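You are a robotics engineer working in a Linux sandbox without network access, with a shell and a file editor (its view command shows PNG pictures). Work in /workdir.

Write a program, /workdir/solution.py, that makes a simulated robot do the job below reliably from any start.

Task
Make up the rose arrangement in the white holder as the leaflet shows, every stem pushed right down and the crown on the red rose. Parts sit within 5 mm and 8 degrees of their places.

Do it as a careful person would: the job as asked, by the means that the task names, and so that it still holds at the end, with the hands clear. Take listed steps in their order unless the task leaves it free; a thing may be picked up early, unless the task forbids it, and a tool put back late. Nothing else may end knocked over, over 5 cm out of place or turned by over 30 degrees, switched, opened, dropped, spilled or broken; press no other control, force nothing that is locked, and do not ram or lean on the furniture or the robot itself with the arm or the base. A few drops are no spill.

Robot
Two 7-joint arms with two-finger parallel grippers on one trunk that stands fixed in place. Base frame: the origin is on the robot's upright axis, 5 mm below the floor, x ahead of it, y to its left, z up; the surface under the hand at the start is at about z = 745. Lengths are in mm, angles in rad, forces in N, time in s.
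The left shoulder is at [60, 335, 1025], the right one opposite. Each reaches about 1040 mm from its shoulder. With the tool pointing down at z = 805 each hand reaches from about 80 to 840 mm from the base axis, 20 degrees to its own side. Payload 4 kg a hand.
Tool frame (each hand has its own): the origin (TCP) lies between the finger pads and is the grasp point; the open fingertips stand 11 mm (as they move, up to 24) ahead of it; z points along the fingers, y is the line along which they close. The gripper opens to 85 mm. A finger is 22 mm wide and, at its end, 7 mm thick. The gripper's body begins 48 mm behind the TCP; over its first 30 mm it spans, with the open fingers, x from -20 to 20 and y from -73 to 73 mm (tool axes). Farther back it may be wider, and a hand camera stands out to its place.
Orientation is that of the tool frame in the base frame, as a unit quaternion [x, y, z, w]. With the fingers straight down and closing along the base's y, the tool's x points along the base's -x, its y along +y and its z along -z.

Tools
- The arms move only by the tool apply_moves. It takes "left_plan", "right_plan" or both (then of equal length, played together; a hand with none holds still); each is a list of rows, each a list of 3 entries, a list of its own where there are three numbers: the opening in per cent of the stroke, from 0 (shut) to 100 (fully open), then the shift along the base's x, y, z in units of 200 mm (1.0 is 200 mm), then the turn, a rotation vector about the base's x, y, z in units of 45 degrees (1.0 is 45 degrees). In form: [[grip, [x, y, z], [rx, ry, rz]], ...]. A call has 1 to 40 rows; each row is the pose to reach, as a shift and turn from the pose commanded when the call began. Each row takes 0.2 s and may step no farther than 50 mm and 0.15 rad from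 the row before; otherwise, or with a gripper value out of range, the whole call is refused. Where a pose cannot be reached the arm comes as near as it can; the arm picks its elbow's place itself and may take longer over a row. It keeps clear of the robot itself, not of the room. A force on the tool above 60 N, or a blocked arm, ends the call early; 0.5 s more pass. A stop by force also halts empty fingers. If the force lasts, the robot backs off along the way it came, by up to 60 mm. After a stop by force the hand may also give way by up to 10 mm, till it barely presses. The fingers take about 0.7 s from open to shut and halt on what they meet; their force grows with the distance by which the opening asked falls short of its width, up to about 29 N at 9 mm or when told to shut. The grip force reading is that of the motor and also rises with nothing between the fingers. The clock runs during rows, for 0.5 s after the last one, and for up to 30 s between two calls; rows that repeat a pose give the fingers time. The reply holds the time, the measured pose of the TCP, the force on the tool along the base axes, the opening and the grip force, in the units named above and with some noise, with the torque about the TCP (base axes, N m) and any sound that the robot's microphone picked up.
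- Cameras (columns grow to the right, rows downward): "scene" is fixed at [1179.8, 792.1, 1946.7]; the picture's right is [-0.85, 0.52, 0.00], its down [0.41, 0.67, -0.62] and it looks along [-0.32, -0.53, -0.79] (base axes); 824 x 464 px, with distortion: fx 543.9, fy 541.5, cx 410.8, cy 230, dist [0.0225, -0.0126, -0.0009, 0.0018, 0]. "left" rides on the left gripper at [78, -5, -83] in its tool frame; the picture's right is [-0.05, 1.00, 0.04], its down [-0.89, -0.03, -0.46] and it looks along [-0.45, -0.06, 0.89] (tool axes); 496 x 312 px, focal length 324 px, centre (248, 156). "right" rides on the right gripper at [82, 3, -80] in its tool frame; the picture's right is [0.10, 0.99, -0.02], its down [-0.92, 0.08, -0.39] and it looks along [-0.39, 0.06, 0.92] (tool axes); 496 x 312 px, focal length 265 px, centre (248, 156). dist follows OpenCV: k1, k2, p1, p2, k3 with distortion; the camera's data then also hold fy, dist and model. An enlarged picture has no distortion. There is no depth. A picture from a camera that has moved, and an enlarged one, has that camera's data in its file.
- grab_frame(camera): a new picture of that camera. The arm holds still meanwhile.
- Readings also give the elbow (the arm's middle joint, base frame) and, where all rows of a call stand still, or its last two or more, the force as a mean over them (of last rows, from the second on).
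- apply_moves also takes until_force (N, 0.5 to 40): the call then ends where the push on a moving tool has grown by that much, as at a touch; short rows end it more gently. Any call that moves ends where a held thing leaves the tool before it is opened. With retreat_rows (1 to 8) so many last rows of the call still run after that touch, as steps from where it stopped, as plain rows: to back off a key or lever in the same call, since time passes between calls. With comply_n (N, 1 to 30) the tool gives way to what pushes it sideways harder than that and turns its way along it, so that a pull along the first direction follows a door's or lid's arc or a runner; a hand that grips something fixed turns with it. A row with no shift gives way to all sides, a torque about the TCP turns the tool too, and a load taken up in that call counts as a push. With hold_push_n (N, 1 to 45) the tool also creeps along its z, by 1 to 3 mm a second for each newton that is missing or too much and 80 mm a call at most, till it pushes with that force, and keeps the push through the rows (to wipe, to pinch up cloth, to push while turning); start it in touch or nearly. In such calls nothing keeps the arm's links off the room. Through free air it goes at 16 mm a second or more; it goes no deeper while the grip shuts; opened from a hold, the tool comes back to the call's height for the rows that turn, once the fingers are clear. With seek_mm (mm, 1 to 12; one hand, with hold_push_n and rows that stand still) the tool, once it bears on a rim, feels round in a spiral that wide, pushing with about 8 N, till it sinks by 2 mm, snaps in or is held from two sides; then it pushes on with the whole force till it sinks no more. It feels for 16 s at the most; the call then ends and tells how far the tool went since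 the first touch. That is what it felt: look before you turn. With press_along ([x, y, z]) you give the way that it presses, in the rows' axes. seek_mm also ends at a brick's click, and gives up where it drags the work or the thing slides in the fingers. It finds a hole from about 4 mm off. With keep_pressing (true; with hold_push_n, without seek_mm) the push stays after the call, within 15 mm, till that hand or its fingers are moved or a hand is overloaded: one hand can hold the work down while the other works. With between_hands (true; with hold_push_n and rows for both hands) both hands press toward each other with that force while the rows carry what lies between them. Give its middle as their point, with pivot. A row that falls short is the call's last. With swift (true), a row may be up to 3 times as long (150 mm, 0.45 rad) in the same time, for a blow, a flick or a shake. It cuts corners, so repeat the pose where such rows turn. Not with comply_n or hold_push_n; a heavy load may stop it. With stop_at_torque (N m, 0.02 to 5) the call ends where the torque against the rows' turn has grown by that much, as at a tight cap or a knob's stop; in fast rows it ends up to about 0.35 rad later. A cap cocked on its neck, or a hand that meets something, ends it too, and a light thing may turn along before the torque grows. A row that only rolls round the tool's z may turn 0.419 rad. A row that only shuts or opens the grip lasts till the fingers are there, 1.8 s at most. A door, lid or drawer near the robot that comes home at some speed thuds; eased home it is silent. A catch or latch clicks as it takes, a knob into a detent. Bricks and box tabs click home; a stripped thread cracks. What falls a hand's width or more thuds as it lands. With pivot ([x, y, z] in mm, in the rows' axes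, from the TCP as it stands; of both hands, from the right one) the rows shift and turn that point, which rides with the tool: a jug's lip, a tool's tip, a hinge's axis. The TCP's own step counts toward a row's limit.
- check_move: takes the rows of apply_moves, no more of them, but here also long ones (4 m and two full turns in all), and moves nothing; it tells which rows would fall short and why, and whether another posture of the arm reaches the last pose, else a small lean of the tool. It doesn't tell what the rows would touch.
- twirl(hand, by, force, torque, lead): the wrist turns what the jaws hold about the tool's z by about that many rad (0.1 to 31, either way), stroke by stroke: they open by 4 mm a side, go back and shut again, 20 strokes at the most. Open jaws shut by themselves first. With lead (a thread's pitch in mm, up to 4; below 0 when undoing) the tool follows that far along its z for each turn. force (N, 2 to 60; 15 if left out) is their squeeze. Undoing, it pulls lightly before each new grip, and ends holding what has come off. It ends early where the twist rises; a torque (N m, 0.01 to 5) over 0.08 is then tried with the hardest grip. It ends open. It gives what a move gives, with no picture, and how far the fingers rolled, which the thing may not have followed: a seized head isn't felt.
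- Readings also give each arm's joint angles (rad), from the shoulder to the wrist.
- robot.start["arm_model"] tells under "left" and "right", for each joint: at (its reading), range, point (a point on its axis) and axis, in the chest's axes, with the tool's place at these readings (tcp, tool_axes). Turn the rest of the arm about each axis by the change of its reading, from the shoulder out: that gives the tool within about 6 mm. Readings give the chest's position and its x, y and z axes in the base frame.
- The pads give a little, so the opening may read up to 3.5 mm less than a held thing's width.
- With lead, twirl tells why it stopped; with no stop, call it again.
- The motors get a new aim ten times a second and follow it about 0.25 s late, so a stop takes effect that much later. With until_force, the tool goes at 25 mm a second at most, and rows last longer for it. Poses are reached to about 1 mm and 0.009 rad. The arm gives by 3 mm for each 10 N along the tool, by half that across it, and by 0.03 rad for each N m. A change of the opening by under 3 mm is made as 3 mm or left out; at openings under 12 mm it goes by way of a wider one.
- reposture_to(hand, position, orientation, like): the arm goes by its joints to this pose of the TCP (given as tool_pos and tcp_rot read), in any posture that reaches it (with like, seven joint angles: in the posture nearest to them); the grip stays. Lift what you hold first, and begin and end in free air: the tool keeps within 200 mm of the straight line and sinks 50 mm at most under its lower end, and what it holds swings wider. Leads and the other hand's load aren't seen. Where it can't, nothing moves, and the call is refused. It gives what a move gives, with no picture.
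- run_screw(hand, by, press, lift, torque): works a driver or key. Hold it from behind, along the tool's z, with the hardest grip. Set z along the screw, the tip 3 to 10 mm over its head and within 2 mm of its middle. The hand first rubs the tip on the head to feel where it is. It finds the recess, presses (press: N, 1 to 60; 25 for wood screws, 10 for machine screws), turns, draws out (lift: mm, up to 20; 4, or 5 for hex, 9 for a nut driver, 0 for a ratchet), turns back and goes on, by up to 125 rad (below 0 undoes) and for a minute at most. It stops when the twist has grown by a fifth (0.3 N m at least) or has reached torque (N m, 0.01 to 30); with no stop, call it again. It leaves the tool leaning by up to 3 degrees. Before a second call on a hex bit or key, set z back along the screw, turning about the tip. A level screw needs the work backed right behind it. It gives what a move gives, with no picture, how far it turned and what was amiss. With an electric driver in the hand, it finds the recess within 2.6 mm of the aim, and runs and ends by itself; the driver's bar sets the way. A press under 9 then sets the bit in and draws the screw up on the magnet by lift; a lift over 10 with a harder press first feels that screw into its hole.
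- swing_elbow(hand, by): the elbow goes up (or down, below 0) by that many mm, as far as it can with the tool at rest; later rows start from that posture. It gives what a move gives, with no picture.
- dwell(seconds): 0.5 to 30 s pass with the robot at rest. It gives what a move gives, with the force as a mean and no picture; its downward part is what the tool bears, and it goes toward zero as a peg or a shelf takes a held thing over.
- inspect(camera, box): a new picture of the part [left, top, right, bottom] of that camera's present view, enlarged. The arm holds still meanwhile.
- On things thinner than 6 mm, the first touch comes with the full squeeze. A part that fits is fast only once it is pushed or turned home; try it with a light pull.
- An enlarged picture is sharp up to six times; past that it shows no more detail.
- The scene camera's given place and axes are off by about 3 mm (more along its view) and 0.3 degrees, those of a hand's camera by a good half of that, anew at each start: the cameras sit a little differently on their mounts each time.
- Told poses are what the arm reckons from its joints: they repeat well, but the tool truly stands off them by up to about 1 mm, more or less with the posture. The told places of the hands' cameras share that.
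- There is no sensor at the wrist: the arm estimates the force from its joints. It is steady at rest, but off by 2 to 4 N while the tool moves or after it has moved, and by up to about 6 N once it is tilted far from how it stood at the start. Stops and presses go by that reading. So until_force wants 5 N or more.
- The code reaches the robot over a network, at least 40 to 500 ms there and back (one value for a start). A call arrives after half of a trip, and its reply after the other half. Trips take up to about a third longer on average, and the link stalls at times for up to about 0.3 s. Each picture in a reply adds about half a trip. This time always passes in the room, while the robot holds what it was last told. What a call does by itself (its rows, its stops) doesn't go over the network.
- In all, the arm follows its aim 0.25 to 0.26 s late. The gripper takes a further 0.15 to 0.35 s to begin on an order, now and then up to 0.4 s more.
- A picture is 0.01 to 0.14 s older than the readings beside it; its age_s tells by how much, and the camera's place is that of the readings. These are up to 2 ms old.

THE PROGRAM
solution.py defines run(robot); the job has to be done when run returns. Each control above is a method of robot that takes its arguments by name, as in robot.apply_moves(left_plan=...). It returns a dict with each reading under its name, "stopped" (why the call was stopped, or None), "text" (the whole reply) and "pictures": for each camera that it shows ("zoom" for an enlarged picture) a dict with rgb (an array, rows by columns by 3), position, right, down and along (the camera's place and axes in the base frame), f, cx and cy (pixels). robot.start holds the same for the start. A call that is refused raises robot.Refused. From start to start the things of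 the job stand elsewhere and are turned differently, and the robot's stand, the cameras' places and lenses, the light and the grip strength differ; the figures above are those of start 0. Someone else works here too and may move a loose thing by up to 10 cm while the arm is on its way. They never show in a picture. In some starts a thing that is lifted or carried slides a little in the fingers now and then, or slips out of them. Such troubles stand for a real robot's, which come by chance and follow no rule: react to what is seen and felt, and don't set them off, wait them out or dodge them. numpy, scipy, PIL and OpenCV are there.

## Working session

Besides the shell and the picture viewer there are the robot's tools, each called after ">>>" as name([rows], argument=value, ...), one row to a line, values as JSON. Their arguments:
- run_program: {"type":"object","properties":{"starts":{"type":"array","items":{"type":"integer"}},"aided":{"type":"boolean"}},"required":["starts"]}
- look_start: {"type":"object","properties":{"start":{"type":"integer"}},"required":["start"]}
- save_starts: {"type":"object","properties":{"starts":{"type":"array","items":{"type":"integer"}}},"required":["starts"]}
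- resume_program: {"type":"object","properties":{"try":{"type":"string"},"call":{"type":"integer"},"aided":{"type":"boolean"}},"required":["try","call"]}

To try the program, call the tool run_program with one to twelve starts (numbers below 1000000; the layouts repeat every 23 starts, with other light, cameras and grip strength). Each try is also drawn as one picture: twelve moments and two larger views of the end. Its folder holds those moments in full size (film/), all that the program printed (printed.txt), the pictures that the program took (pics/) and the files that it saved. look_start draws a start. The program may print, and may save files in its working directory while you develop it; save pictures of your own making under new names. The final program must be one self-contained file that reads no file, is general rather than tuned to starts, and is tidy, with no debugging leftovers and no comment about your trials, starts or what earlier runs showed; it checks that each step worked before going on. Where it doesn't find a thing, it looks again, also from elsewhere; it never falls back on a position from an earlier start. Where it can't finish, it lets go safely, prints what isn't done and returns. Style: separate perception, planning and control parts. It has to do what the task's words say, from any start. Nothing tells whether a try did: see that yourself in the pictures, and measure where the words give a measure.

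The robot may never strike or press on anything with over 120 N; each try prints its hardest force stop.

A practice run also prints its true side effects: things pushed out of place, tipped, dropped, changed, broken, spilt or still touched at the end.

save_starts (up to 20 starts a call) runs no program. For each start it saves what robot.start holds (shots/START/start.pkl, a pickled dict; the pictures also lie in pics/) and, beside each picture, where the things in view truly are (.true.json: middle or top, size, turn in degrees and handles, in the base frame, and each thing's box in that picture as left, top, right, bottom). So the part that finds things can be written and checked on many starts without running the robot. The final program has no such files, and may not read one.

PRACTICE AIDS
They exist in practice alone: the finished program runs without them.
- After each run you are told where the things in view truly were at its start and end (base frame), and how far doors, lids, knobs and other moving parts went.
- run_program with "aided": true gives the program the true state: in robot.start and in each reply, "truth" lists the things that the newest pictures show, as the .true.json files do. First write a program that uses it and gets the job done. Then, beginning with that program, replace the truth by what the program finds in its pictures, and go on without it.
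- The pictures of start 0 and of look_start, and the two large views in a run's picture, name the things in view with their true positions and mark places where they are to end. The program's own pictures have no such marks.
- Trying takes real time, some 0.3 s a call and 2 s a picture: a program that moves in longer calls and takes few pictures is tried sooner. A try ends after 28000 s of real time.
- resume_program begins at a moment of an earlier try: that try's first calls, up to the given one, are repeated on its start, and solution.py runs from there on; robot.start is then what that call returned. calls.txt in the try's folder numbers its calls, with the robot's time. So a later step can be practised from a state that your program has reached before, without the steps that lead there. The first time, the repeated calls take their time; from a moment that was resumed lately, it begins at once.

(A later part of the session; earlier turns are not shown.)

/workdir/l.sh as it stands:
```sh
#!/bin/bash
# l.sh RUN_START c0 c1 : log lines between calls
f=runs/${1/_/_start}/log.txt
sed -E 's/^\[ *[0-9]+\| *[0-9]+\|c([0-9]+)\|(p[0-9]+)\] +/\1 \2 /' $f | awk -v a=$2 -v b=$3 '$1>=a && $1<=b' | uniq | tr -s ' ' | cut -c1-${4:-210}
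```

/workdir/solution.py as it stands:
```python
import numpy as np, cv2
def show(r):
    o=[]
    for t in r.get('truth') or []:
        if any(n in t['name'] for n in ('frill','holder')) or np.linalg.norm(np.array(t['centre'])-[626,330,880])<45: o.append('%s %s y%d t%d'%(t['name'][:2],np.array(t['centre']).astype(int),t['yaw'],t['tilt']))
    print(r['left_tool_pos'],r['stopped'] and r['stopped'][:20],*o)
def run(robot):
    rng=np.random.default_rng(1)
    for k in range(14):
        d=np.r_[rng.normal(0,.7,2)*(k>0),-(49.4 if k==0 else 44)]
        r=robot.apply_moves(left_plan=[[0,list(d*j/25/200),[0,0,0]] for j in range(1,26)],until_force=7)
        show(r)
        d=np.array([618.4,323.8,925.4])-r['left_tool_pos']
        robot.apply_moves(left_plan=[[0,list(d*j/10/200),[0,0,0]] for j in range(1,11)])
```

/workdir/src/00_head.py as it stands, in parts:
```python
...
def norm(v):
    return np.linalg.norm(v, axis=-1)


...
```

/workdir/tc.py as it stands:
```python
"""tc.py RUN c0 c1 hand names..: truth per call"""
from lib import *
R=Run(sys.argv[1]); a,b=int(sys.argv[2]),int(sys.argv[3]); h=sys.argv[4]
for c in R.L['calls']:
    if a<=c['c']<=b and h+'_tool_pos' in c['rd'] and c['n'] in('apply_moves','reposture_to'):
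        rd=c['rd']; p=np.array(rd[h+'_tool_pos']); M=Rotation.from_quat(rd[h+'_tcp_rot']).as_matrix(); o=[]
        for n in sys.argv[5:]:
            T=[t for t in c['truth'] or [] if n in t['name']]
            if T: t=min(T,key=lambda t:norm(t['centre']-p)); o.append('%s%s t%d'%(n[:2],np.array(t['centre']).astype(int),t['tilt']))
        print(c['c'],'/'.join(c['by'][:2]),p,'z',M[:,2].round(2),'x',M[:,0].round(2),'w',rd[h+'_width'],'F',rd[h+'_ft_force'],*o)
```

```bash
cd /workdir && python3 tc.py 029_137 653 662 left crown red holder | cut -c1-220; cat > exp/cx.py <<'E'
import numpy as np
from numpy.linalg import norm
from scipy.spatial.transform import Rotation as Rot
UP=np.array([0,0,1.])
class X:
    def __init__(s,robot):
        s.robot=robot; s.r=dict(robot.start); s.r.update(robot.grab_frame(camera='scene'))
        s.h=min(('left','right'),key=lambda h:norm(np.array(s.r[h+'_tool_pos'])-s.t('crown')['centre'])); s.open=0
    def t(s,n): return next(t for t in s.r['truth'] if n in t['name'])
    def c(s,n): return np.array(s.t(n)['centre'],float)
    p=property(lambda s:np.array(s.r[s.h+'_tool_pos'])); R=property(lambda s:Rot.from_quat(s.r[s.h+'_tcp_rot'])); w=property(lambda s:s.r[s.h+'_width'])
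    def go(s,ps,step=2,R=None,least=1,**k):
        rows=[]; last=s.p; tw=np.zeros(3) if R is None else (R*s.R.inv()).as_rotvec()
        for p in np.atleast_2d(ps):
            n=int(max(least,np.ceil(norm(p-last)/step))); rows+=[last+(p-last)*j/n-s.p for j in range(1,n+1)]; last=p
        if len(rows)>40: rows=[rows[int(i)] for i in np.linspace(0,len(rows)-1,40)]
        s.r.update(s.robot.apply_moves(**{s.h+'_plan':[[s.open/.85,list(d/200),list(tw*(i+1)/len(rows)/(np.pi/4))] for i,d in enumerate(rows)]},**k))
    def grip(s,o,n=3): s.open=o; s.go(s.p,least=n)
    def st(s,u):
        M=np.array([u[:2],[-u[1],u[0]]]); H=s.c('holder')
        return 'r%+.0f%+.0f t%d c%+.0f%+.0f'%(*M@(s.c('red')-H)[:2],s.t('red')['tilt'],*M@(s.c('crown')-H)[:2])
    def buts(s): return ''.join(str(t['tilt']) for t in s.r['truth'] if 'butter' in t['name'])
def run(robot):
    x=X(robot); R0=x.R; rng=np.random.default_rng(SEED); W=x.w; res={}
    x.grip(W+8); zs=x.c('crown')[2]; zt=zs+0.15*21-(np.sqrt(57.5**2-(W/2-5.7)**2)-33-8)*R0.as_matrix()[2,2]
    lead=(np.sqrt(57.5**2-(W/2-5.7)**2)-41)*R0.as_matrix()[:,2]
    for n in range(N):
        name=list(V)[n%len(V)]; strokes,h,drop=V[name]
        x.go(x.c('crown')+0.15*21*UP-lead,1.5,R0); x.grip(0)
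        off=(x.c('crown')-x.c('red'))*[1,1,0]; ty=R0.as_matrix()[:,1]; tilt=np.radians(x.t('crown')['tilt'])*np.sign(np.cross(UP,off)@ty)
        x.go(x.p+h*UP,1,Rot.from_rotvec(-tilt*ty)*R0)
        home=np.r_[x.c('holder')[:2],zs]+x.p-x.c('crown'); a=rng.uniform(0,6.28); u=np.array([np.cos(a),np.sin(a),0]); o=[]; H0=x.c('holder'); ct=x.t('crown')['tilt']
        if ALONG:
            u=R0.as_matrix()[:,0]*[1,1,0]; u/=norm(u); u*=1 if u@off>0 else -1; a=np.arctan2(u[1],u[0])
        for d in strokes: x.go(home+d*u+h*UP,0.8); o.append(x.st(u))
        x.go(home+d*u+drop*UP,0.7); o.append(x.st(u)); z=x.c('crown')[2]-zs
        x.grip(W+16,14); o.append(x.st(u)); e=norm((x.c('crown')-x.c('holder'))[:2]); res.setdefault(name,[]).append(round(e,1))
        print(name,'a%d'%np.degrees(a),'ct%d'%ct,' | '.join(o),'z%+d%+d'%(z,x.c('crown')[2]-zs),'ct%d'%x.t('crown')['tilt'],'H%.0f'%norm(x.c('holder')-H0),x.buts(),'=%.1f'%e,file=open('log.txt','a'))
        if e>14: break
    for k in res: print(k,sorted(map(float,res[k])))
E
cat exp/cx.py > solution.py; cat >> solution.py <<'E'
SEED,N,ALONG=0,32,False
V=dict(S0=((10.3,-5.3,-1),3,.6),E2=((10,2),3,.6),E0=((10,0),3,.6),T0=((10,-6.7,-2.5),3,.6))
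E
```

```text
653 line/_insert [556.9 164.8 950.4] z [-0.13  0.1  -0.99] x [ 0.82 -0.54 -0.16] w 34.8 F [0.3, -0.9, 1.0] cr[556 166 932] t1 re[554 167 860] t4 ho[553 169 797] t0
655 push/_insert [557.8 163.8 934.3] z [-0.13  0.1  -0.99] x [ 0.82 -0.54 -0.16] w 34.8 F [-0.3, -1.1, 1.9] cr[557 165 916] t1 re[554 167 860] t4 ho[553 169 797] t0
656 line/_release [561.5 161.3 934.4] z [-0.13  0.1  -0.99] x [ 0.83 -0.54 -0.16] w 34.8 F [-1.7, 0.4, 2.1] cr[561 163 916] t2 re[555 166 860] t4 ho[553 168 797] t0
657 line/_release [549.8 169.3 933.5] z [-0.12  0.1  -0.99] x [ 0.83 -0.54 -0.16] w 34.8 F [0.3, -1.4, 1.1] cr[549 171 915] t2 re[552 169 860] t1 ho[553 168 797] t0
658 line/_release [552.3 167.9 934.1] z [-0.12  0.1  -0.99] x [ 0.82 -0.55 -0.16] w 34.8 F [-0.1, -1.5, 0.5] cr[551 169 916] t2 re[552 169 860] t1 ho[553 168 797] t0
660 push/_release [552.4 167.2 932.6] z [-0.13  0.09 -0.99] x [ 0.82 -0.55 -0.16] w 34.8 F [-0.5, -0.4, 1.6] cr[551 168 914] t2 re[552 169 860] t1 ho[553 168 797] t0
661 grip/let_go [552.4 167.2 932.6] z [-0.13  0.09 -0.99] x [ 0.82 -0.55 -0.16] w 41.4 F [-0.5, -0.5, 1.8] cr[555 163 913] t3 re[554 166 860] t3 ho[553 168 797] t0
662 line/let_go [559.9 162.1 991.6] z [-0.13  0.09 -0.99] x [ 0.82 -0.55 -0.16] w 41.4 F [-0.5, -0.7, 1.1] cr[555 163 913] t3 re[554 166 860] t3 ho[553 168 797] t0
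```

>>> resume_program(try="029_start137", call=655, aided=true)

```text
start 137: the program ran to its end; ended at 1799 s after 242 calls; force stops 0; side effects: the hand isn't clear of bq red; picture: runs/033_start137/film.png
truly, at the start (base frame, mm): flower holder middle [553.0, 168.0, 797.0], turned 160.0 degrees; pleated frill middle [590.0, 454.0, 781.0], turned 128.0 degrees; cream stem rose middle [414.0, 89.0, 769.0], turned 154.0 degrees; cream stem rose middle [430.0, -157.0, 770.0], turned 102.0 degrees; cream stem rose middle [609.0, 18.0, 797.0], turned 171.0 degrees; cream stem rose middle [620.0, -54.0, 797.0], turned -120.0 degrees; cream stem rose middle [678.0, -9.0, 797.0], turned -31.0 degrees; cream stem rose middle [686.0, -77.0, 797.0], turned 20.0 degrees; red stem rose middle [619.0, -192.0, 793.0], turned -156.0 degrees; butterfly pick middle [725.0, 34.0, 820.0], turned -82.0 degrees; butterfly pick middle [733.0, -33.0, 820.0], turned -82.0 degrees; butterfly pick middle [742.0, -98.0, 820.0], turned -82.0 degrees; little crown middle [394.0, 182.0, 758.0], turned 148.0 degrees; stem block middle [642.0, -49.0, 767.0], turned -82.0 degrees
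truly, at the end (base frame, mm): flower holder middle [558.0, 163.0, 797.0], turned 160.0 degrees; pleated frill middle [560.0, 163.0, 850.0], turned 99.0 degrees; cream stem rose middle [598.0, 195.0, 848.0], turned 2.0 degrees; cream stem rose middle [567.0, 110.0, 848.0], turned 95.0 degrees; cream stem rose middle [550.0, 216.0, 848.0], turned 103.0 degrees; cream stem rose middle [510.0, 182.0, 848.0], turned -119.0 degrees; cream stem rose middle [519.0, 129.0, 848.0], turned -50.0 degrees; cream stem rose middle [609.0, 145.0, 848.0], turned 41.0 degrees; red stem rose middle [559.0, 162.0, 860.0], turned 16.0 degrees; butterfly pick middle [625.0, 169.0, 871.0], turned -80.0 degrees; butterfly pick middle [520.0, 218.0, 871.0], turned -141.0 degrees; butterfly pick middle [537.0, 97.0, 870.0], turned -20.0 degrees; little crown middle [560.0, 161.0, 913.0], turned -108.0 degrees; stem block middle [642.0, -49.0, 767.0], turned -82.0 degrees; rose arrangement leaflet middle [925.0, 125.0, 880.0], turned -79.0 degrees
S0 [1.0, 1.4, 3.2, 4.5, 5.0, 5.4, 5.7, 6.3]
E2 [2.0, 2.2, 3.0, 3.2, 3.6, 3.6, 3.6, 4.2]
E0 [2.2, 3.0, 3.0, 4.1, 4.1, 5.0, 5.0, 8.5]
T0 [2.8, 3.2, 3.6, 4.1, 4.2, 4.5, 5.1, 6.1]
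```

```bash
cd /workdir; sort -s -k1,1 runs/033_start137/log.txt | cut -c1-150
```

```text
E0 a14 ct1 r+3+0 t4 c+9-0 | r+0+1 t2 c-1+0 | r+0+0 t1 c-2-0 | r-1-2 t4 c-7-4 z+1+0 ct4 H2 344 =8.5
E0 a218 ct0 r+2-0 t4 c+9-0 | r+0+0 t2 c-1-1 | r+0+0 t2 c-1-1 | r-1-0 t0 c-5-1 z+2+1 ct0 H1 344 =5.0
E0 a293 ct1 r+3+1 t4 c+9+0 | r+1-0 t2 c+0+0 | r+1-0 t2 c+0+0 | r-1+0 t1 c-5+2 z+2+1 ct1 H1 444 =5.0
E0 a262 ct3 r+3-1 t4 c+9+0 | r+0-1 t2 c-1-0 | r+0-1 t2 c-1-0 | r-1-0 t1 c-4+0 z+2+1 ct1 H1 444 =4.1
E0 a107 ct3 r+2-1 t4 c+9-1 | r+1-0 t2 c-0-1 | r+0+0 t2 c-1+0 | r+1+2 t3 c-0+2 z+2+1 ct3 H1 444 =2.2
E0 a241 ct0 r+2+0 t4 c+8+1 | r-0+1 t2 c-1+0 | r-0+1 t2 c-3+1 | r-1-0 t1 c-3-3 z+1+1 ct1 H1 444 =4.1
E0 a358 ct3 r+3+0 t4 c+9+1 | r+2+0 t3 c+0+0 | r+0+0 t1 c-1-0 | r-1-0 t0 c-3-0 z+2+1 ct0 H1 444 =3.0
E0 a247 ct2 r+2-0 t4 c+10-0 | r+1-1 t3 c+1+0 | r+1-1 t3 c+1+0 | r+2-0 t4 c+3+1 z+1+1 ct4 H0 444 =3.0
E2 a97 ct1 r+2-0 t4 c+9-0 | r+2-0 t4 c+2+1 | r+1-0 t3 c+1-0 | r+2-0 t4 c+3-0 z+2+1 ct4 H1 344 =3.0
E2 a328 ct0 r+3-1 t4 c+9-1 | r+1-0 t4 c+2+0 | r+1-0 t3 c+1-1 | r+3-1 t4 c+3-2 z+2+1 ct4 H1 344 =3.6
E2 a336 ct1 r+2-0 t4 c+9+1 | r+1-1 t3 c+1-1 | r+1-1 t3 c+1-1 | r+2-0 t4 c+4-1 z+1+1 ct4 H1 444 =3.6
E2 a12 ct2 r+3+0 t4 c+9+0 | r+2+1 t3 c+2+1 | r+2-0 t3 c+1-1 | r+2-0 t2 c+2-1 z+2+1 ct2 H1 444 =2.2
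E2 a194 ct0 r+2-1 t4 c+8-0 | r+2-1 t3 c+1+1 | r+1-0 t3 c+1-0 | r+2-1 t3 c+2-1 z+2+1 ct3 H1 444 =2.0
E2 a44 ct1 r+1+0 t4 c+8+0 | r+1+0 t3 c+1+1 | r+1+1 t3 c+1+1 | r-1-0 t0 c-4-0 z+1+1 ct0 H1 444 =4.2
E2 a138 ct2 r+3-0 t4 c+10-1 | r+3-0 t3 c+1-0 | r+2+1 t3 c+2+1 | r+2+1 t3 c+3+1 z+2+1 ct3 H0 444 =3.2
E2 a234 ct1 r+3-0 t4 c+9+1 | r+3-0 t4 c+2+0 | r+1-0 t3 c+2+0 | r+1+2 t3 c-0+4 z+1+1 ct3 H0 444 =3.6
S0 a229 ct1 r+2+1 t4 c+9+0 | r-3+0 t3 c-8-0 | r-3+0 t3 c-2+1 | r-2-1 t3 c-2-1 | r-2-1 t3 c-3-1 z+2+1 ct3 H1 344 =3.2
S0 a292 ct1 r+3-0 t4 c+9-1 | r-1-1 t1 c-4-0 | r-1-1 t1 c-1+0 | r-0-1 t1 c-1-1 | r+2+1 t3 c+4+5 z+1+1 ct3 H0 344 =6.3
S0 a195 ct1 r+3+0 t4 c+9+0 | r-1+0 t1 c-5+0 | r-1+0 t1 c-2+1 | r-1+0 t1 c-2+1 | r+2-2 t2 c+3-3 z+1+1 ct2 H1 344 =4.5
S0 a308 ct0 r+3+0 t4 c+9-1 | r-1-0 t1 c-5+0 | r-1-0 t1 c-1-0 | r-1-0 t1 c-1-0 | r+3+0 t3 c+6+1 z+1+1 ct3 H0 444 =5.7
S0 a310 ct2 r+2-1 t4 c+9+0 | r-1-0 t1 c-5+0 | r-1-0 t1 c-3+1 | r-1-0 t0 c-2-1 | r-1-0 t0 c-1-0 z+1+1 ct0 H1 444 =1.4
S0 a10 ct1 r+2-0 t4 c+8+1 | r-1-1 t1 c-5-0 | r-1-1 t1 c-3+1 | r-1-1 t1 c-2-1 | r-1+0 t0 c-1+0 z+1+1 ct0 H1 444 =1.0
S0 a221 ct0 r+3+0 t4 c+10+1 | r-1-0 t2 c-6+0 | r-1-0 t2 c-1+1 | r-1-0 t2 c-2+1 | r+1+1 t2 c+5+2 z+1+1 ct2 H1 444 =5.4
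S0 a246 ct1 r+2-0 t4 c+9-1 | r-2-1 t2 c-7-1 | r-2-1 t2 c-4-1 | r-2-1 t2 c-2-1 | r+1-1 t2 c+5-1 z+1+1 ct2 H2 444 =5.0
T0 a5 ct3 r+3-0 t4 c+9+0 | r-2+0 t2 c-6-0 | r-2+0 t2 c-2+1 | r-1+0 t2 c-2-1 | r-1+0 t2 c-3+1 z+2+1 ct2 H0 344 =3.2
T0 a262 ct1 r+3+0 t4 c+9+1 | r-1-0 t2 c-6+0 | r-1-0 t2 c-2+1 | r-1-0 t2 c-1-0 | r+2+0 t2 c+6-0 z+1+1 ct2 H0 344 =6.1
T0 a0 ct2 r+3-0 t4 c+9+1 | r-2+0 t3 c-7+0 | r-2+0 t3 c-3+0 | r-2+0 t3 c-3+0 | r-2+1 t3 c-3+2 z+2+1 ct3 H1 444 =3.6
T0 a63 ct2 r+2+0 t4 c+9+0 | r-2-0 t4 c-8-1 | r-2-0 t4 c-4-0 | r-2-0 t3 c-3-0 | r-2-1 t4 c-5-1 z+2+1 ct4 H2 444 =5.1
T0 a152 ct6 r+2+0 t4 c+10+1 | r-2-0 t2 c-6+0 | r-2-0 t2 c-1-0 | r-2+1 t2 c-1+0 | r+1-0 t2 c+4-3 z+3+1 ct2 H0 444 =4.5
T0 a232 ct0 r+2+0 t4 c+9+0 | r-2-0 t2 c-6-1 | r-2-0 t2 c-3+0 | r-2-0 t2 c-3+0 | r+0+1 t2 c+1+4 z+1+1 ct2 H0 444 =4.2
T0 a352 ct0 r+3+0 t4 c+9+0 | r-2-0 t3 c-7+0 | r-2-0 t3 c-3+1 | r-1-0 t2 c-3-0 | r-2-0 t3 c-4+0 z+1+1 ct3 H1 444 =4.1
T0 a139 ct0 r+3-0 t4 c+9-0 | r-2-1 t3 c-7-1 | r-2-1 t3 c-4-0 | r-2-1 t2 c-2-1 | r-1+0 t2 c-3+0 z+1+1 ct2 H1 444 =2.8
```

```bash
cd /workdir && python3 - <<'E'
s=open('exp/cx.py').read()
a=s.index("        if ALONG:"); b=s.index("        for d in strokes")
s=s[:a]+"""        x.go(home+rng.uniform(5,9.5)*u+h*UP,1); o.append(x.st(u)); H0=x.c('holder')
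        a+=rng.normal(0,.3); u=np.array([np.cos(a),np.sin(a),0]); err=rng.normal(0,.9,3)*[1,1,.5]; home=home+err
"""+s[b:]
s=s.replace("'a%d'%np.degrees(a)","'e%+.1f'%(err@u)")
open('exp/cx.py','w').write(s)
E
cat exp/cx.py > solution.py; cat >> solution.py <<'E'
SEED,N=1,48
V=dict(A=((9.5,2),3,.6),B=((9.5,3),3,.6),C=((8.3,2),3,.6),D=((8.3,3),3,.6))
E
```

```text
(no output)
```

>>> resume_program(try="029_start136", call=675, aided=true)

```text
start 136: the program ran to its end; ended at 2429 s after 386 calls; force stops 0; side effects: the hand isn't clear of bq red; picture: runs/034_start136/film.png
truly, at the start (base frame, mm): flower holder middle [740.0, -82.0, 792.0], turned -149.0 degrees; pleated frill middle [935.0, 134.0, 775.0], turned 38.0 degrees; cream stem rose middle [615.0, -78.0, 763.0], turned -145.0 degrees; cream stem rose middle [471.0, -106.0, 779.0], turned -82.0 degrees; cream stem rose middle [635.0, -162.0, 763.0], turned 39.0 degrees; cream stem rose middle [527.0, -214.0, 793.0], turned 155.0 degrees; cream stem rose middle [590.0, -254.0, 793.0], turned -122.0 degrees; cream stem rose middle [525.0, -290.0, 793.0], turned -64.0 degrees; red stem rose middle [459.0, -248.0, 805.0], turned -144.0 degrees; butterfly pick middle [642.0, -297.0, 817.0], turned -152.0 degrees; butterfly pick middle [582.0, -323.0, 816.0], turned -152.0 degrees; butterfly pick middle [516.0, -363.0, 817.0], turned -152.0 degrees; little crown middle [581.0, 83.0, 751.0], turned 1.0 degrees; stem block middle [537.0, -237.0, 760.0], turned -152.0 degrees
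truly, at the end (base frame, mm): flower holder middle [739.0, -82.0, 792.0], turned -149.0 degrees; pleated frill middle [739.0, -81.0, 849.0], turned 16.0 degrees; cream stem rose middle [738.0, -27.0, 846.0], turned 141.0 degrees; cream stem rose middle [691.0, -111.0, 846.0], turned -70.0 degrees; cream stem rose middle [789.0, -108.0, 846.0], turned 94.0 degrees; cream stem rose middle [788.0, -54.0, 846.0], turned -174.0 degrees; cream stem rose middle [739.0, -137.0, 846.0], turned -52.0 degrees; cream stem rose middle [690.0, -56.0, 846.0], turned 30.0 degrees; red stem rose middle [741.0, -83.0, 859.0], turned -117.0 degrees; butterfly pick middle [770.0, -15.0, 870.0], turned 151.0 degrees; butterfly pick middle [770.0, -139.0, 870.0], turned 29.0 degrees; butterfly pick middle [664.0, -84.0, 870.0], turned 91.0 degrees; little crown middle [743.0, -85.0, 915.0], turned 16.0 degrees; rose arrangement leaflet middle [923.0, -315.0, 877.0], turned -147.0 degrees; stem block middle [531.0, -243.0, 760.0], turned -152.0 degrees
A [2.8, 2.8, 3.2, 3.2, 3.2, 3.6, 3.6, 3.6, 4.0, 4.0, 4.0, 4.5]
B [2.8, 2.8, 2.8, 3.6, 3.6, 4.0, 4.1, 4.2, 5.0, 5.0, 5.4, 6.1]
C [2.0, 2.8, 2.8, 3.2, 3.2, 3.6, 3.6, 4.1, 4.1, 4.5, 5.8, 6.4]
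D [2.2, 3.2, 3.2, 4.0, 4.0, 4.1, 4.5, 5.0, 5.1, 5.4, 5.4, 5.4]
```

```bash
cd /workdir && python3 - <<'E'
import re
L=[l.split() for l in open('runs/034_start136/log.txt')]
fin=dict(A=2,B=3,C=2,D=3)
for l in sorted(L,key=lambda l:fin[l[0]]+float(l[1][1:])):
    s=' '.join(l).split('|'); print(l[0],'%.1f'%(fin[l[0]]+float(l[1][1:])),s[1][-11:],'|',s[3],'|',s[4])
E
```

```text
A -0.4 0 t3 c+8+1  |  r+1+0 t2 c-1-0  |  r+2-1 t3 c+3-3 z+1+0 ct3 H0 444 =3.6
C 1.0 1 t4 c+7+1  |  r+1+0 t2 c+0+0  |  r-1-1 t1 c-2-3 z+1+0 ct1 H0 444 =3.6
A 1.1 0 t3 c+7-0  |  r+1+0 t2 c+0+0  |  r+2-1 t3 c+2-2 z+1+0 ct3 H0 444 =3.2
A 1.1 0 t4 c+9-0  |  r+1-1 t3 c+1+0  |  r+2+1 t4 c+4+2 z+2+0 ct4 H0 444 =4.0
C 1.2 0 t3 c+6+0  |  r+2+0 t2 c+1+1  |  r+2-1 t2 c+2+0 z+1+0 ct2 H0 444 =2.0
A 1.2 0 t4 c+9-0  |  r+2-0 t3 c+2-0  |  r+3-1 t4 c+3-2 z+1+0 ct4 H0 444 =3.6
C 1.3 1 t2 c+8-2  |  r+2-1 t2 c+1-1  |  r-2-2 t2 c-6-2 z+1+0 ct2 H0 444 =6.4
D 1.3 0 t3 c+7-1  |  r+1-0 t2 c+1-1  |  r+1+1 t3 c+1+2 z+2+0 ct3 H0 444 =2.2
A 1.6 1 t4 c+8+0  |  r+2-0 t3 c+1-1  |  r+2-0 t3 c+2-1 z+1+0 ct3 H0 444 =2.8
C 1.6 1 t4 c+9+1  |  r+2+0 t3 c+1+1  |  r+2+0 t3 c+3+2 z+1+0 ct3 H0 444 =3.2
D 1.7 0 t3 c+7-1  |  r+2-0 t3 c+3+0  |  r+2-0 t3 c+3+0 z+3+0 ct3 H0 444 =3.2
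C 1.8 0 t3 c+7-1  |  r+2+0 t3 c+2-1  |  r+3+1 t3 c+3+1 z+2+0 ct3 H0 444 =2.8
A 1.8 0 t4 c+9+1  |  r+2-0 t3 c+2+1  |  r+2-0 t4 c+3+1 z+1+0 ct4 H0 444 =3.2
A 1.8 0 t4 c+9+1  |  r+2+0 t3 c+1-0  |  r+2+2 t4 c+3+3 z+2+0 ct4 H0 444 =4.0
B 1.8 0 t4 c+8+0  |  r+2+0 t3 c+2+0  |  r+2+1 t3 c+2+2 z+1+0 ct3 H0 444 =2.8
C 1.9 0 t3 c+8+0  |  r+2+0 t2 c+1-1  |  r-1+1 t2 c-6+2 z+1+0 ct2 H0 444 =5.8
A 1.9 0 t3 c+9-0  |  r+2+1 t3 c+2-0  |  r+3+0 t4 c+4-1 z+2+0 ct4 H0 444 =4.5
A 2.0  t4 c+10+1  |  r+3+1 t4 c+3+1  |  r+2+0 t4 c+4+1 z+2+0 ct4 H0 444 =3.6
C 2.1 1 t4 c+9+1  |  r+2+1 t4 c+2+1  |  r+3+0 t4 c+4+0 z+2+0 ct4 H0 444 =4.1
C 2.2 0 t4 c+8+1  |  r+2+1 t3 c+1+2  |  r+2+1 t3 c+2+1 z+1+0 ct3 H0 444 =2.8
B 2.2 1 t4 c+8-1  |  r+2-1 t3 c+2-1  |  r+2-2 t4 c+3-3 z+1+0 ct4 H0 444 =4.0
C 2.2 0 t4 c+8-1  |  r+2-0 t3 c+2-0  |  r+2-1 t3 c+3-2 z+1+0 ct3 H0 444 =3.6
D 2.4 0 t4 c+7-1  |  r+1+1 t3 c+1-1  |  r+2-1 t3 c+3-2 z+1+0 ct3 H0 444 =4.1
B 2.5 1 t4 c+9+1  |  r+2+1 t3 c+2+0  |  r-1+0 t0 c-3+1 z+2+0 ct0 H0 444 =2.8
C 2.6 0 t4 c+9+3  |  r+2+1 t4 c+3+2  |  r+2+1 t4 c+4+3 z+1+0 ct4 H0 444 =4.5
C 2.6 1 t4 c+9+1  |  r+2+1 t4 c+2+1  |  r+2+1 t4 c+3+1 z+1+0 ct4 H0 444 =3.2
D 2.8 0 t3 c+8-2  |  r+2-0 t3 c+2-2  |  r+1-2 t3 c+3-4 z+2+0 ct3 H0 444 =5.4
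B 2.9  t4 c+10+1  |  r+2+1 t4 c+2+2  |  r+2+1 t4 c+3+1 z+1+0 ct4 H1 444 =2.8
A 3.0  t4 c+10-1  |  r+3-1 t4 c+3-1  |  r+3-1 t4 c+4-1 z+2+0 ct4 H1 344 =4.0
D 3.0 1 t3 c+9-0  |  r+2-0 t3 c+2-1  |  r+2+1 t3 c+3+1 z+1+0 ct3 H0 444 =3.2
C 3.0 1 t4 c+8+4  |  r+1+0 t3 c+2+2  |  r+2+1 t4 c+3+2 z+1+0 ct4 H0 444 =4.1
B 3.1 0 t4 c+9-0  |  r+2-0 t3 c+2-0  |  r+2-0 t4 c+4-0 z+1+0 ct4 H0 444 =3.6
D 3.1 1 t4 c+9+1  |  r+2+1 t4 c+4+1  |  r+2+1 t4 c+5+1 z+2+0 ct4 H0 444 =5.0
B 3.2 0 t4 c+9+1  |  r+3+0 t4 c+4+1  |  r+3+0 t4 c+4+1 z+1+0 ct4 H0 444 =4.2
D 3.4 0 t4 c+9+1  |  r+2+0 t4 c+3+0  |  r+2+0 t3 c+4+0 z+2+0 ct3 H0 444 =4.0
D 3.5 0 t4 c+9+0  |  r+3-0 t4 c+3-0  |  r+3-0 t4 c+4-0 z+1+0 ct4 H0 444 =4.0
B 3.6 1 t4 c+9+1  |  r+2-0 t3 c+3+1  |  r+2-0 t4 c+4+1 z+1+0 ct4 H1 444 =4.1
D 3.7 1 t4 c+9+0  |  r+2-1 t3 c+4-0  |  r+3-1 t4 c+5+1 z+1+0 ct4 H0 444 =5.4
A 3.7  t4 c+10+0  |  r+2+1 t4 c+1+1  |  r+2+1 t4 c+3+1 z+2+0 ct4 H1 444 =3.2
B 3.8  t4 c+10-2  |  r+2+0 t4 c+4-1  |  r+3-1 t4 c+5-2 z+2+0 ct4 H0 444 =5.0
A 3.8 1 t4 c+9+2  |  r+1+1 t3 c+1+2  |  r+2+2 t4 c+2+2 z+2+0 ct4 H2 444 =2.8
D 3.9 0 t4 c+9+1  |  r+2+1 t4 c+4+0  |  r+1-1 t4 c+4-3 z+1+0 ct4 H0 444 =5.1
D 4.0 1 t3 c+8+0  |  r+2+1 t3 c+4+0  |  r+3+2 t4 c+4+3 z+1+0 ct4 H0 444 =5.4
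D 4.2 1 t3 c+8-2  |  r+2-0 t3 c+4-1  |  r+2-0 t3 c+4-1 z+2+0 ct3 H0 444 =4.5
B 4.2  t4 c+10+0  |  r+3-0 t3 c+4-1  |  r+3-0 t3 c+5-1 z+6+0 ct3 H1 444 =5.4
B 4.8 0 t4 c+9-1  |  r+2-0 t3 c+4-1  |  r+2-2 t4 c+4-4 z+1+0 ct4 H1 444 =6.1
B 5.0 1 t4 c+9+1  |  r+2+1 t4 c+4+1  |  r+2-1 t4 c+4-1 z+1+0 ct4 H1 444 =3.6
B 5.9 0 t4 c+9+1  |  r+2+1 t3 c+4+1  |  r+2+1 t4 c+5+1 z+1+0 ct4 H2 444 =5.0
```

```bash
cd /workdir && ./l.sh 029_130 919 1010 170 | head -40; python3 tc.py 029_130 944 950 right crown red | cut -c1-200
```

```text
919 p248 holder True [ 695.6 -167.6 845.9] 14.9 ([695.0, -167.0], 135.0)
919 p248 CHECK butterfly 8 True but^(647,-215,921 t0|75/60) None flaws -0.6 0.6 0.4 ERR [ 1.5 -0.7 -1. ] tilt 0.3/1 yaw 0 | seat ERR [ 1.7 -0.3 -0.4] tilt 0.0/1 yaw -0
919 p248 CHECK butterfly 7 True but^(678,-102,921 t0|82/78) None flaws -0.5 0.4 0.3 ERR [ 0.2 0.5 -0.9] tilt 0.2/0 yaw -1 | seat ERR [ 0.2 0.7 -0.4] tilt 0.0/0 yaw -1
919 p248 CHECK butterfly 9 True but^(761,-184,921 t0|63/47) None flaws -0.1 0.9 1.3 ERR [ 1. 0.2 -0.5] tilt 0.5/1 yaw 1 | seat ERR [ 0.8 -0.3 -0.4] tilt 0.0/1 yaw 2
919 p248 PICK right cro^(698,-162,916 t2|83/81) cost 2.1 lean -10 w53 direct True
922 p249 again cro(699,-162,918 t6|77/71) 1.04 moved [ 0.4 -0.8 1.4] ERR [0.1 0.1 1.6] tilt 6.7/3
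926 p249 shut 36.3
928 p249 seat ('crown', 0.6)
931 p251 holder True [ 695.5 -167. 845.9] 14.9 ([695.0, -167.0], 135.0)
931 p251 CHECK red rose 0 True red^(696,-160,896 t4|86/59) None flaws 0.7 6.3 4.9 ERR [-0.1 1.3 0.7] tilt 4.9/4 | seat ERR [-0.5 -2. -0.1] tilt 0.0/4
934 p253 held 2 True tip moved [ 0.1 -1.8 1.7] swung 4.7 ERR [ 0.5 -0.5 0.1] tilt 4.7/5
934 p253 seat ('crown', 0.6)
940 p255 holder True [ 695.4 -165.9 845.9] 14.9 ([695.0, -167.0], 135.0)
942 p257 held 2 True tip moved [-1.2 0. -0.2] swung 1.3 ERR [0.4 0.6 0.5] tilt 1.2/1
946 p257 stop stopped in row 10 (right hand): the force on the tool changed by as much as was asked; the commanded pose now lies on the row's line, as far along as the to
947 p257 shut 36.3
947 p257 push left 7.4 F [-0.8 0.5 0.1] w 36.3
948 p257 seat ('crown', 0.6)
952 p259 holder True [ 695.7 -167.4 845.9] 14.9 ([695.0, -167.0], 135.0)
952 p259 CHECK red rose 0 True red^(696,-161,896 t4|86/60) None flaws 0.3 6.2 4.8 ERR [-0.1 0.9 0.3] tilt 4.8/4 | seat ERR [-0.3 -2.4 -0.1] tilt 0.0/4
956 p261 holder True [ 695.6 -167.3 845.9] 14.9 ([695.0, -167.0], 135.0)
958 p263 held 2 True tip moved [1.1 0.4 0.3] swung 0.8 ERR [ 0.5 1.3 -0.6] tilt 0.6/1
961 p264 held 3 True tip moved [ 0.8 0.3 -0.2] swung 0.7 ERR [ 0.5 1.2 -0.2] tilt 0.9/1
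963 p264 seat ('crown', 0.6)
968 p266 holder True [ 695.5 -165.6 845.9] 14.9 ([695.0, -167.0], 135.0)
970 p268 held 2 True tip moved [-0.8 -0.2 -0. ] swung 0.9 ERR [-0. 0.3 0.3] tilt 1.0/1
975 p268 shut 36.3
975 p268 push left 7.5 F [-0.6 1.2 -0.6] w 36.3
976 p268 seat ('crown', 0.6)
980 p270 holder True [ 695.5 -167. 845.9] 14.9 ([695.0, -167.0], 135.0)
980 p270 CHECK red rose 0 True red^(696,-160,896 t4|86/60) None flaws 0.8 6.3 4.9 ERR [-0.1 1.3 0.7] tilt 4.9/4 | seat ERR [-0.5 -2. -0.1] tilt 0.0/4
985 p272 holder True [ 695.6 -167.4 845.9] 14.9 ([695.0, -167.0], 135.0)
987 p274 held 2 True tip moved [-1.8 0.4 0.8] swung 4.0 ERR [-0.4 -0.3 -1.4] tilt 4.1/1
990 p275 held 3 True tip moved [-1.6 -0.2 0.2] swung 3.9 ERR [-0.6 0.1 -0.6] tilt 4.0/1
992 p275 seat ('crown', 0.6)
997 p277 holder True [ 695.5 -165.4 845.9] 14.9 ([695.0, -167.0], 135.0)
999 p279 held 2 True tip moved [1.3 0. 0.2] swung 3.3 ERR [ 0.3 0.1 -0.4] tilt 3.5/4
1004 p279 shut 36.3
1004 p279 push left 9.1 F [ 0. 1.4 -0.9] w 36.3
1005 p279 seat ('crown', 0.6)
944 line/_insert [ 696.1 -160.9  955.6] z [ 0.04  0.15 -0.99] x [0.27 0.95 0.16] w 36.3 F [-0.3, 0.5, -0.1] cr[ 697 -159  938] t1 re[ 696 -165  861] t4
946 push/_insert [ 696.1 -160.4  944.7] z [ 0.05  0.15 -0.99] x [0.27 0.95 0.16] w 36.3 F [-1.1, 0.6, -0.1] cr[ 697 -158  927] t1 re[ 696 -165  861] t4
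947 grip/push [ 695.7 -160.   944.8] z [ 0.05  0.15 -0.99] x [0.26 0.95 0.15] w 36.3 F [-0.8, 0.5, 0.1] cr[ 696 -158  927] t1 re[ 696 -165  861] t4
948 line/_insert [ 696.1 -159.8  954.6] z [ 0.05  0.15 -0.99] x [0.26 0.95 0.15] w 36.3 F [-1.6, 1.0, -1.6] cr[ 697 -158  937] t1 re[ 696 -165  861] t4
949 line/travel [ 695.5 -159.7  978.9] z [ 0.05  0.15 -0.99] x [0.26 0.95 0.15] w 36.3 F [-0.7, 0.9, -1.2] cr[ 696 -158  961] t1 re[ 696 -165  861] t4
950 _swing/travel [ 662.1 -227.4 1049.6] z [ 0.16  0.45 -0.88] x [0.81 0.45 0.38] w 36.3 F [-1.4, 2.6, -1.7] cr[ 665 -220 1034] t21 re[ 696 -165  861] t4
```

```bash
cd /workdir && cat src/18_find.py
```

```text
# ---------------------------------------------------------------- Perception: finding things

def fit(kind, views, seeds, shift, swing, match=None, pivot=0.0, tries=1, penalty=lambda poses: 0):
    """The thing near one of the seed poses that the pictures bear out best."""
    match = match or kind.match

    def score(poses):
        return support(match, views, poses).sum(axis=0) - penalty(poses)

    seeds = joined([seeds])
    found = joined([climb(score, seeds[k], shift, swing, pivot) for k in np.argsort(-score(seeds))[:tries]])
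    best = found[np.argmax(score(found))]
    return Thing(kind, best, views, support(match, views, best[None])[:, 0])


def fit_pearls(views, kind, rough):
    """The crown near a rough pose, measured by its eight pearls."""
    layers = {view: kind.pearliness(view, rough.p) for view in views}

    def match(view, poses):
        return np.nan_to_num(view.sample(poses.place(kind.pearl_ring[::6]), layers[view])).mean(axis=1)

    tilts = turn(grid_around(np.zeros(3), 14, 7) / 100)
    shifts = upright(np.vstack([grid_around(height * UP, 5, 1.25) for height in range(-4, 5, 2)]), circle(80)[:10])
    seeds = (rough @ Pose(kind.length * (UP - tilt[:, 2]), tilt) @ shifts for tilt in tilts)
    seeds = joined([some[cheapest(-support(match, views, some).sum(axis=0), 1)] for some in seeds])
    return fit(kind, views, seeds, 0.7, 0.04, match, kind.length, 4, lambda poses: 0.003 * norm(poses.p - rough.p))


def patches(views, tone, level, height, smallest, largest):
    """Middles of the patches of a tone that have a fitting area (mm2), taken to be at a height."""
    places = []
    for view in views:
        for pixels in blobs(view.tones[..., tone] > level):
            if len(pixels) > 8:
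                place = view.at_height(pixels.mean(axis=0), height)
                if smallest < len(pixels) / view.project(place)[1] ** 2 < largest:
                    places.append(place)
    return np.reshape(places, (-1, 3))


def find_leaflet(views, kind, near):
    seeds = []
    right, up = kind.PRINTS[0][:2]
    for height in range(225, 320, 15):
        places = patches(views, GREEN, 0.15, kind.table + up * height, 900, 9000)
        prints = upright(thinned(places[norm(places - near) < 650], 8), circle(48))
        seeds.append(prints @ Pose(-height * kind.on_face(right, up), np.eye(3)))
    if len(joined(seeds).p):
        leaflet = fit(kind, views, joined(seeds), 10, [0, 0, 0.06], tries=3)
        return leaflet if leaflet.best > 0.4 else None


def find_block(views, kind, near, radius):
    places = grid_around(near, radius, 12)
    square = grid_around(2 * kind.half[2] * UP, 90, 30)
    wooden = np.max([np.mean(view.sample(places[:, None] + square)[..., WARM] > 0.25, axis=1) for view in views], axis=0)
    if wooden.max() >= 0.5:
        seeds = upright(places[wooden >= 0.5][:1500], circle(36)[:18])
        rough = fit(kind, views, seeds, [8, 8, 0], [0, 0, 0.08], partial(kind.match, width=12)).pose
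        block = fit(kind, views, upright(rough.p[None], bearing(rough.x) + circle(2)), [3, 3, 0], [0, 0, 0.03], tries=2)
        return block if block.best > 0.4 else None


def find_frill(views, kind, near, radius):
    """The frill standing level, with its foot at the height of near."""
    rough = fit(kind, views, upright(grid_around(near, radius, 8)), [4, 4, 0], 0, partial(kind.match, width=14))
    frill = fit(kind, views, rough.pose, [2, 2, 0], 0)
    return frill if frill.best > 0.3 else None


def find_crown(views, kind, near, radius, solids):
    places = patches(views, WARM, 0.3, near[2] + kind.middle, 80, 1500)
    places = places[(norm(places - near) < radius) & (distance_to(solids, places) > 10)]
    if len(places):
        seeds = upright((thinned(places, 6)[:, None] + grid_around(-kind.middle * UP, 12, 3)).reshape(-1, 3))
        crown = fit(kind, views, seeds, [2, 2, 0], 0)
        return crown if crown.best > 0.45 and crown.second > 0.3 else None


def stem_points(views, tone, near, radius, height, solids):
    """Points in the room that two or more pictures show on something thin of that tone."""
    scales = [view.f / norm(view.pose.p - near) for view in views]
    layers = [cv2.morphologyEx(view.tones[..., tone], cv2.MORPH_TOPHAT, disc(14 * scale)) for view, scale in zip(views, scales)]
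    found = [np.zeros((0, 3))]
    for view, layer, scale in zip(views, layers, scales):
        crest = (layer > 0.09) & (layer > 0.85 * cv2.dilate(layer, disc(5)))
        pixels = thinned(np.argwhere(crest)[:, ::-1], 5 * scale)
        pixels = pixels[norm(view.at_height(pixels, near[2]) - near) < radius]
        if len(pixels):
            points = np.stack([view.at_height(pixels, near[2] + z) for z in np.arange(1, height, 2.0)], axis=1)
            votes = sum(soft(second.sample(points, thin), 0.1) * (angle_between(second.pose.p - points, view.pose.p - points) > 0.2)
                        for second, thin in zip(views, layers))
            enough = np.maximum(0.45, 0.7 * votes.max(axis=1, keepdims=True))
            found.append(points[(votes > enough) & (votes >= ndimage.maximum_filter1d(votes, 11))])
    points = thinned(np.vstack(found), 3)
    return points[distance_to(solids, points) > 0]


def stem_seeds(views, tone, points):
    """Poses of stems that begin at one of the points and run through another; the best of those that are alike."""
    spans = norm(points[:, None] - points)
    first, second = np.nonzero((spans > 9) & (spans < 50))
    lines = thinned(np.hstack([points[first], 20 * unit(points[second] - points[first])]), 3)
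    lines = lines[::len(lines) // 12000 + 1]
    seeds = Pose(lines[:, :3] - lines[:, 3:] / 8, axes_from(lines[:, 3:], np.cross(UP, lines[:, 3:]) + 1e-6))
    if not len(lines):
        return seeds
    order = np.argsort(-support(lambda view, poses: sum(stem_match(view, poses, tone, 30)), views, seeds).sum(axis=0))
    return seeds[order[np.sort(np.unique(np.floor(lines[order] / 6), axis=0, return_index=True)[1])[:2500]]]


def find_loose(views, kinds, count, near, radius, solids):
    """Up to count stemmed parts of the kinds that lie about in any attitude; near is on the table."""
    def unsteady(kind, poses):
        ends = poses.place([(0, 0, 3), (0, 0, kind.middle)])
        room = np.minimum(distance_to(solids + solids_of(found), ends), ends[..., 2] - near[2])
        sunk = np.maximum(0, [0, kind.thickness / 3] - room).sum(axis=1)
        return 0.1 * (sunk + np.maximum(0, room[:, 1] - kind.radius - 6))

    tone, found = kinds[0].tone, []
    views = [view.copy() for view in views]
    seeds = stem_seeds(views, tone, stem_points(views, tone, near, radius, 150, solids))
    while len(seeds.p) and len(found) < count:
        thing = max((fit(kind, views, seeds, 2.5, 0.1, pivot=kind.stem / 2, tries=2, penalty=partial(unsteady, kind)) for kind in kinds),
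                    key=lambda thing: thing.clarity - unsteady(thing.kind, thing.pose[None])[0])
        if thing.best < 0.4:
            break
        if thing.best > 0.5 and thing.second > 0.3 and thing.pose.z[2] < thing.kind.steepest:
            found.append(thing)
            thing.views = [view.copy() for view in thing.views]
        for view in views:
            view.erase(tone, np.linspace(thing.pose.p, thing.middle, 30), 4.5)
            view.erase(tone, thing.pose.point(0, 0, thing.kind.stem + 15)[None], thing.kind.radius)
        seeds = seeds[distance_to(thing.solids(), seeds.p) > 4]
    return found


def righted(pose):
    """A stem that leans from wall to wall of its hole, stood upright in the middle."""
    return Pose(pose.point(0, 0, HALF_HOLE) - HALF_HOLE * UP, axes_from(UP, pose.x))


def fit_standing(views, kind, pose, loosely=False):
    """A part whose tip is at the bottom of a hole, and how it leans and is turned there. Loosely, it may be stuck higher up."""
    def strain(poses):
        height = np.maximum(0, poses.p[:, 2] - pose.p[2]) * loosely
        aside = righted(poses).p - pose.p - np.outer(height, UP)
        lean = np.maximum(0, angle_between(poses.z, UP) - 0.085 - 0.004 * height)
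        return 10 * lean + 0.05 * norm(aside) ** 2 + 0.008 * height + 0.3 * np.minimum(angle_between(poses.x, pose.x), 0.7)

    leans = turn(grid_around(np.zeros(3), 80, 20) / 1000)
    ways = upright(np.outer(range(0, 1 + 30 * loosely, 6), UP), np.radians(range(-90, 90, 10) if isinstance(kind, Butterfly) else [0]))
    seeds = pose @ ways[:, None] @ Pose(HALF_HOLE * (UP - leans[..., 2]), leans)
    thing = fit(kind, views, seeds, 0.5 + loosely * UP, [0.015, 0.015, 0.08], kind.standing_match, HALF_HOLE, 2, strain)
    thing.stands = True
    return thing


def find_standing(views, block, roses, butterfly):
    """The roses and butterflies that stand in the block's holes. A butterfly may have been stood in a rose's hole."""
    found = []
    for number, tip in enumerate(block.pose.place(block.kind.bottoms)):
        for kinds, enough in [(roses, 1.15), ([butterfly], 0.8)] if number < len(Block.ROSE_HOLES) else [([butterfly], 0.4)]:
            thing = max((fit_standing(views, kind, Pose(tip, block.pose.r)) for kind in kinds), key=lambda thing: thing.clarity)
            if thing.clarity > enough:
                found.append(thing)
                break
    return found


def find_again(thing, views):
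    """A part as new pictures show it together with the earlier ones, and how clearly the new ones do."""
    kind, every = thing.kind, thing.views[-4:] + 2 * views
    match = kind.standing_match if thing.stands and kind.stem else kind.match
    if thing.stands and kind.stem:
        found = fit_standing(every, kind, righted(thing.pose))
    elif kind.stem or thing.pose.z[2] < 0.999:
        found = fit(kind, every, thing.pose, 1.5, 0.04, pivot=kind.middle)
    else:
        found = fit(kind, every, thing.pose, [2, 2, 0], 0)
    if isinstance(kind, Crown):
        return found, fit_pearls(views, kind, found.pose).best
    return found, support(match, views, found.pose[None]).max()


# ---------------------------------------------------------------- Perception: measuring a part in the hand

def covered(profiles, step):
    """How far each profile keeps its first value before it falls to its last, and by how much it falls."""
    high, low = profiles[..., :4].mean(axis=-1, keepdims=True), profiles[..., -5:].mean(axis=-1, keepdims=True)
    shares = np.clip((profiles - low) / np.maximum(high - low, 1e-3), 0, 1)
    return step * shares.sum(axis=-1), np.nan_to_num(high - low)[..., 0]


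def trace_stem(view, kind, pose):
    """Points that a picture shows on the middle line of a stem, past its head, and in the middle of its round end if that is clear."""
    turned = facing(view, pose, 0)[0]
    line = pose.place(np.outer(np.arange(5, kind.stem - 2, 2.0), UP))
    offsets = np.arange(0.125, 6.5, 0.25)[:, None] * np.array([1, -1])[:, None, None] * turned.y
    sides, contrast = covered(view.sample(line[:, None, None] + offsets)[..., kind.tone], 0.25)
    clear = (contrast.min(axis=1) > 0.08) & (np.abs(sides.sum(axis=1) - 2 * STEM_RADIUS) < 1.6)
    clear &= sight_is_free(view.pose.p, line, kind.solids(pose)[:1], 3)
    line = (line + (sides[:, :1] - sides[:, 1:]) / 2 * turned.y)[clear]
    if clear.sum() < 4:
        return line[:0], line[:0]
    outward = -unit(across(pose.z, unit(view.pose.p - pose.p)))
    start = pose.point(0, 0, STEM_RADIUS) - 1.5 * outward
    run, contrast = covered(view.sample(start + np.arange(0.125, 8.5, 0.25)[None, :, None] * outward)[..., kind.tone], 0.25)
    end = start + (run[:, None] - sides[clear].mean()) * outward
    return line, end[(contrast > 0.08) & clear[:4].any()]


def measure_stem(views, kind, rough, slid):
    """The pose of a held stem from pictures by its own hand, the scene camera and the other hand, with the doubt of tip and lean."""
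    traces = [trace_stem(view, kind, rough) for view in views]
    camera_errors = np.c_[[0.35, 0.9] + [0.5] * (len(views) - 2)]

    def posed(values):
        return rough @ Pose(values[:3], turn(np.r_[values[3:5], 0]))

    def misfit(values):
        pose = posed(values)
        parts = [values[:5] / [8, 8, 8, 0.2, 0.2], values[5:], slid(pose) / [4, 0.9, 4]]
        for view, (line, end), offset in zip(views, traces, values[5:].reshape(-1, 3) * camera_errors):
            eye = view.pose.p
            parts.append(dot(line + offset - pose.p, unit(np.cross(pose.z, line - eye))) / 0.3)
            parts.append(dot(end + offset - pose.point(0, 0, STEM_RADIUS), unit(across(pose.z, unit(end - eye)))) / 0.4)
        return np.concatenate(parts)

    result = least_squares(misfit, np.zeros(5 + 3 * len(views)), loss="soft_l1", f_scale=2)
    doubt = np.sqrt(np.diag(np.linalg.pinv(result.jac.T @ result.jac))) * max(1, np.abs(result.x[5:]).max() / 2)
    return posed(result.x), norm(doubt[:3] * [1, 1, 0.4]), doubt[3:5].max()


def find_held(views, kind, pads, expected):
    """The pose of a part that may have swung and slid between the pads, and whether the pictures make it sure."""
    swings = turn(np.radians([(x, y, 0) for x in (-6, 0, 6) for y in range(-60, 61, 4)]))
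    slides = np.array([(x, 0, z) for x in range(-8, 9, 4) for z in range(-4, 9, 4)] + [-drop * pads.r[2] for drop in range(12, 29, 4)])
    motions = Pose(np.repeat(slides, len(swings), axis=0), np.tile(swings, (len(slides), 1, 1)))

    def slid(poses):
        return pads.local(poses.point(*expected.local(pads.p)))

    def strayed(poses):
        slide = slid(poses)
        return 0.2 * soft(dot(slide, slide), 150) + 0.01 * slide[:, 1] ** 2 + 0.3 * norm(turn_between(expected.r, poses.r))

    rough = fit(kind, views, pads @ motions @ pads.inverse() @ expected, 1.5, 0.04, pivot=kind.middle, tries=2, penalty=strayed)
    if isinstance(kind, Crown):
        crown = max((fit_pearls(views, kind, pose) for pose in (expected, rough.pose)), key=lambda crown: crown.clarity)
        return crown.pose, crown.best > 0.4
    if not kind.stem:
        return rough.pose, rough.second > 0.3
    pose = measure_stem(views, kind, rough.pose, slid)[0]
    pose, tip_doubt, lean_doubt = measure_stem(views, kind, pose, slid)
    return pose, tip_doubt < 1.8 and lean_doubt < 0.02
```

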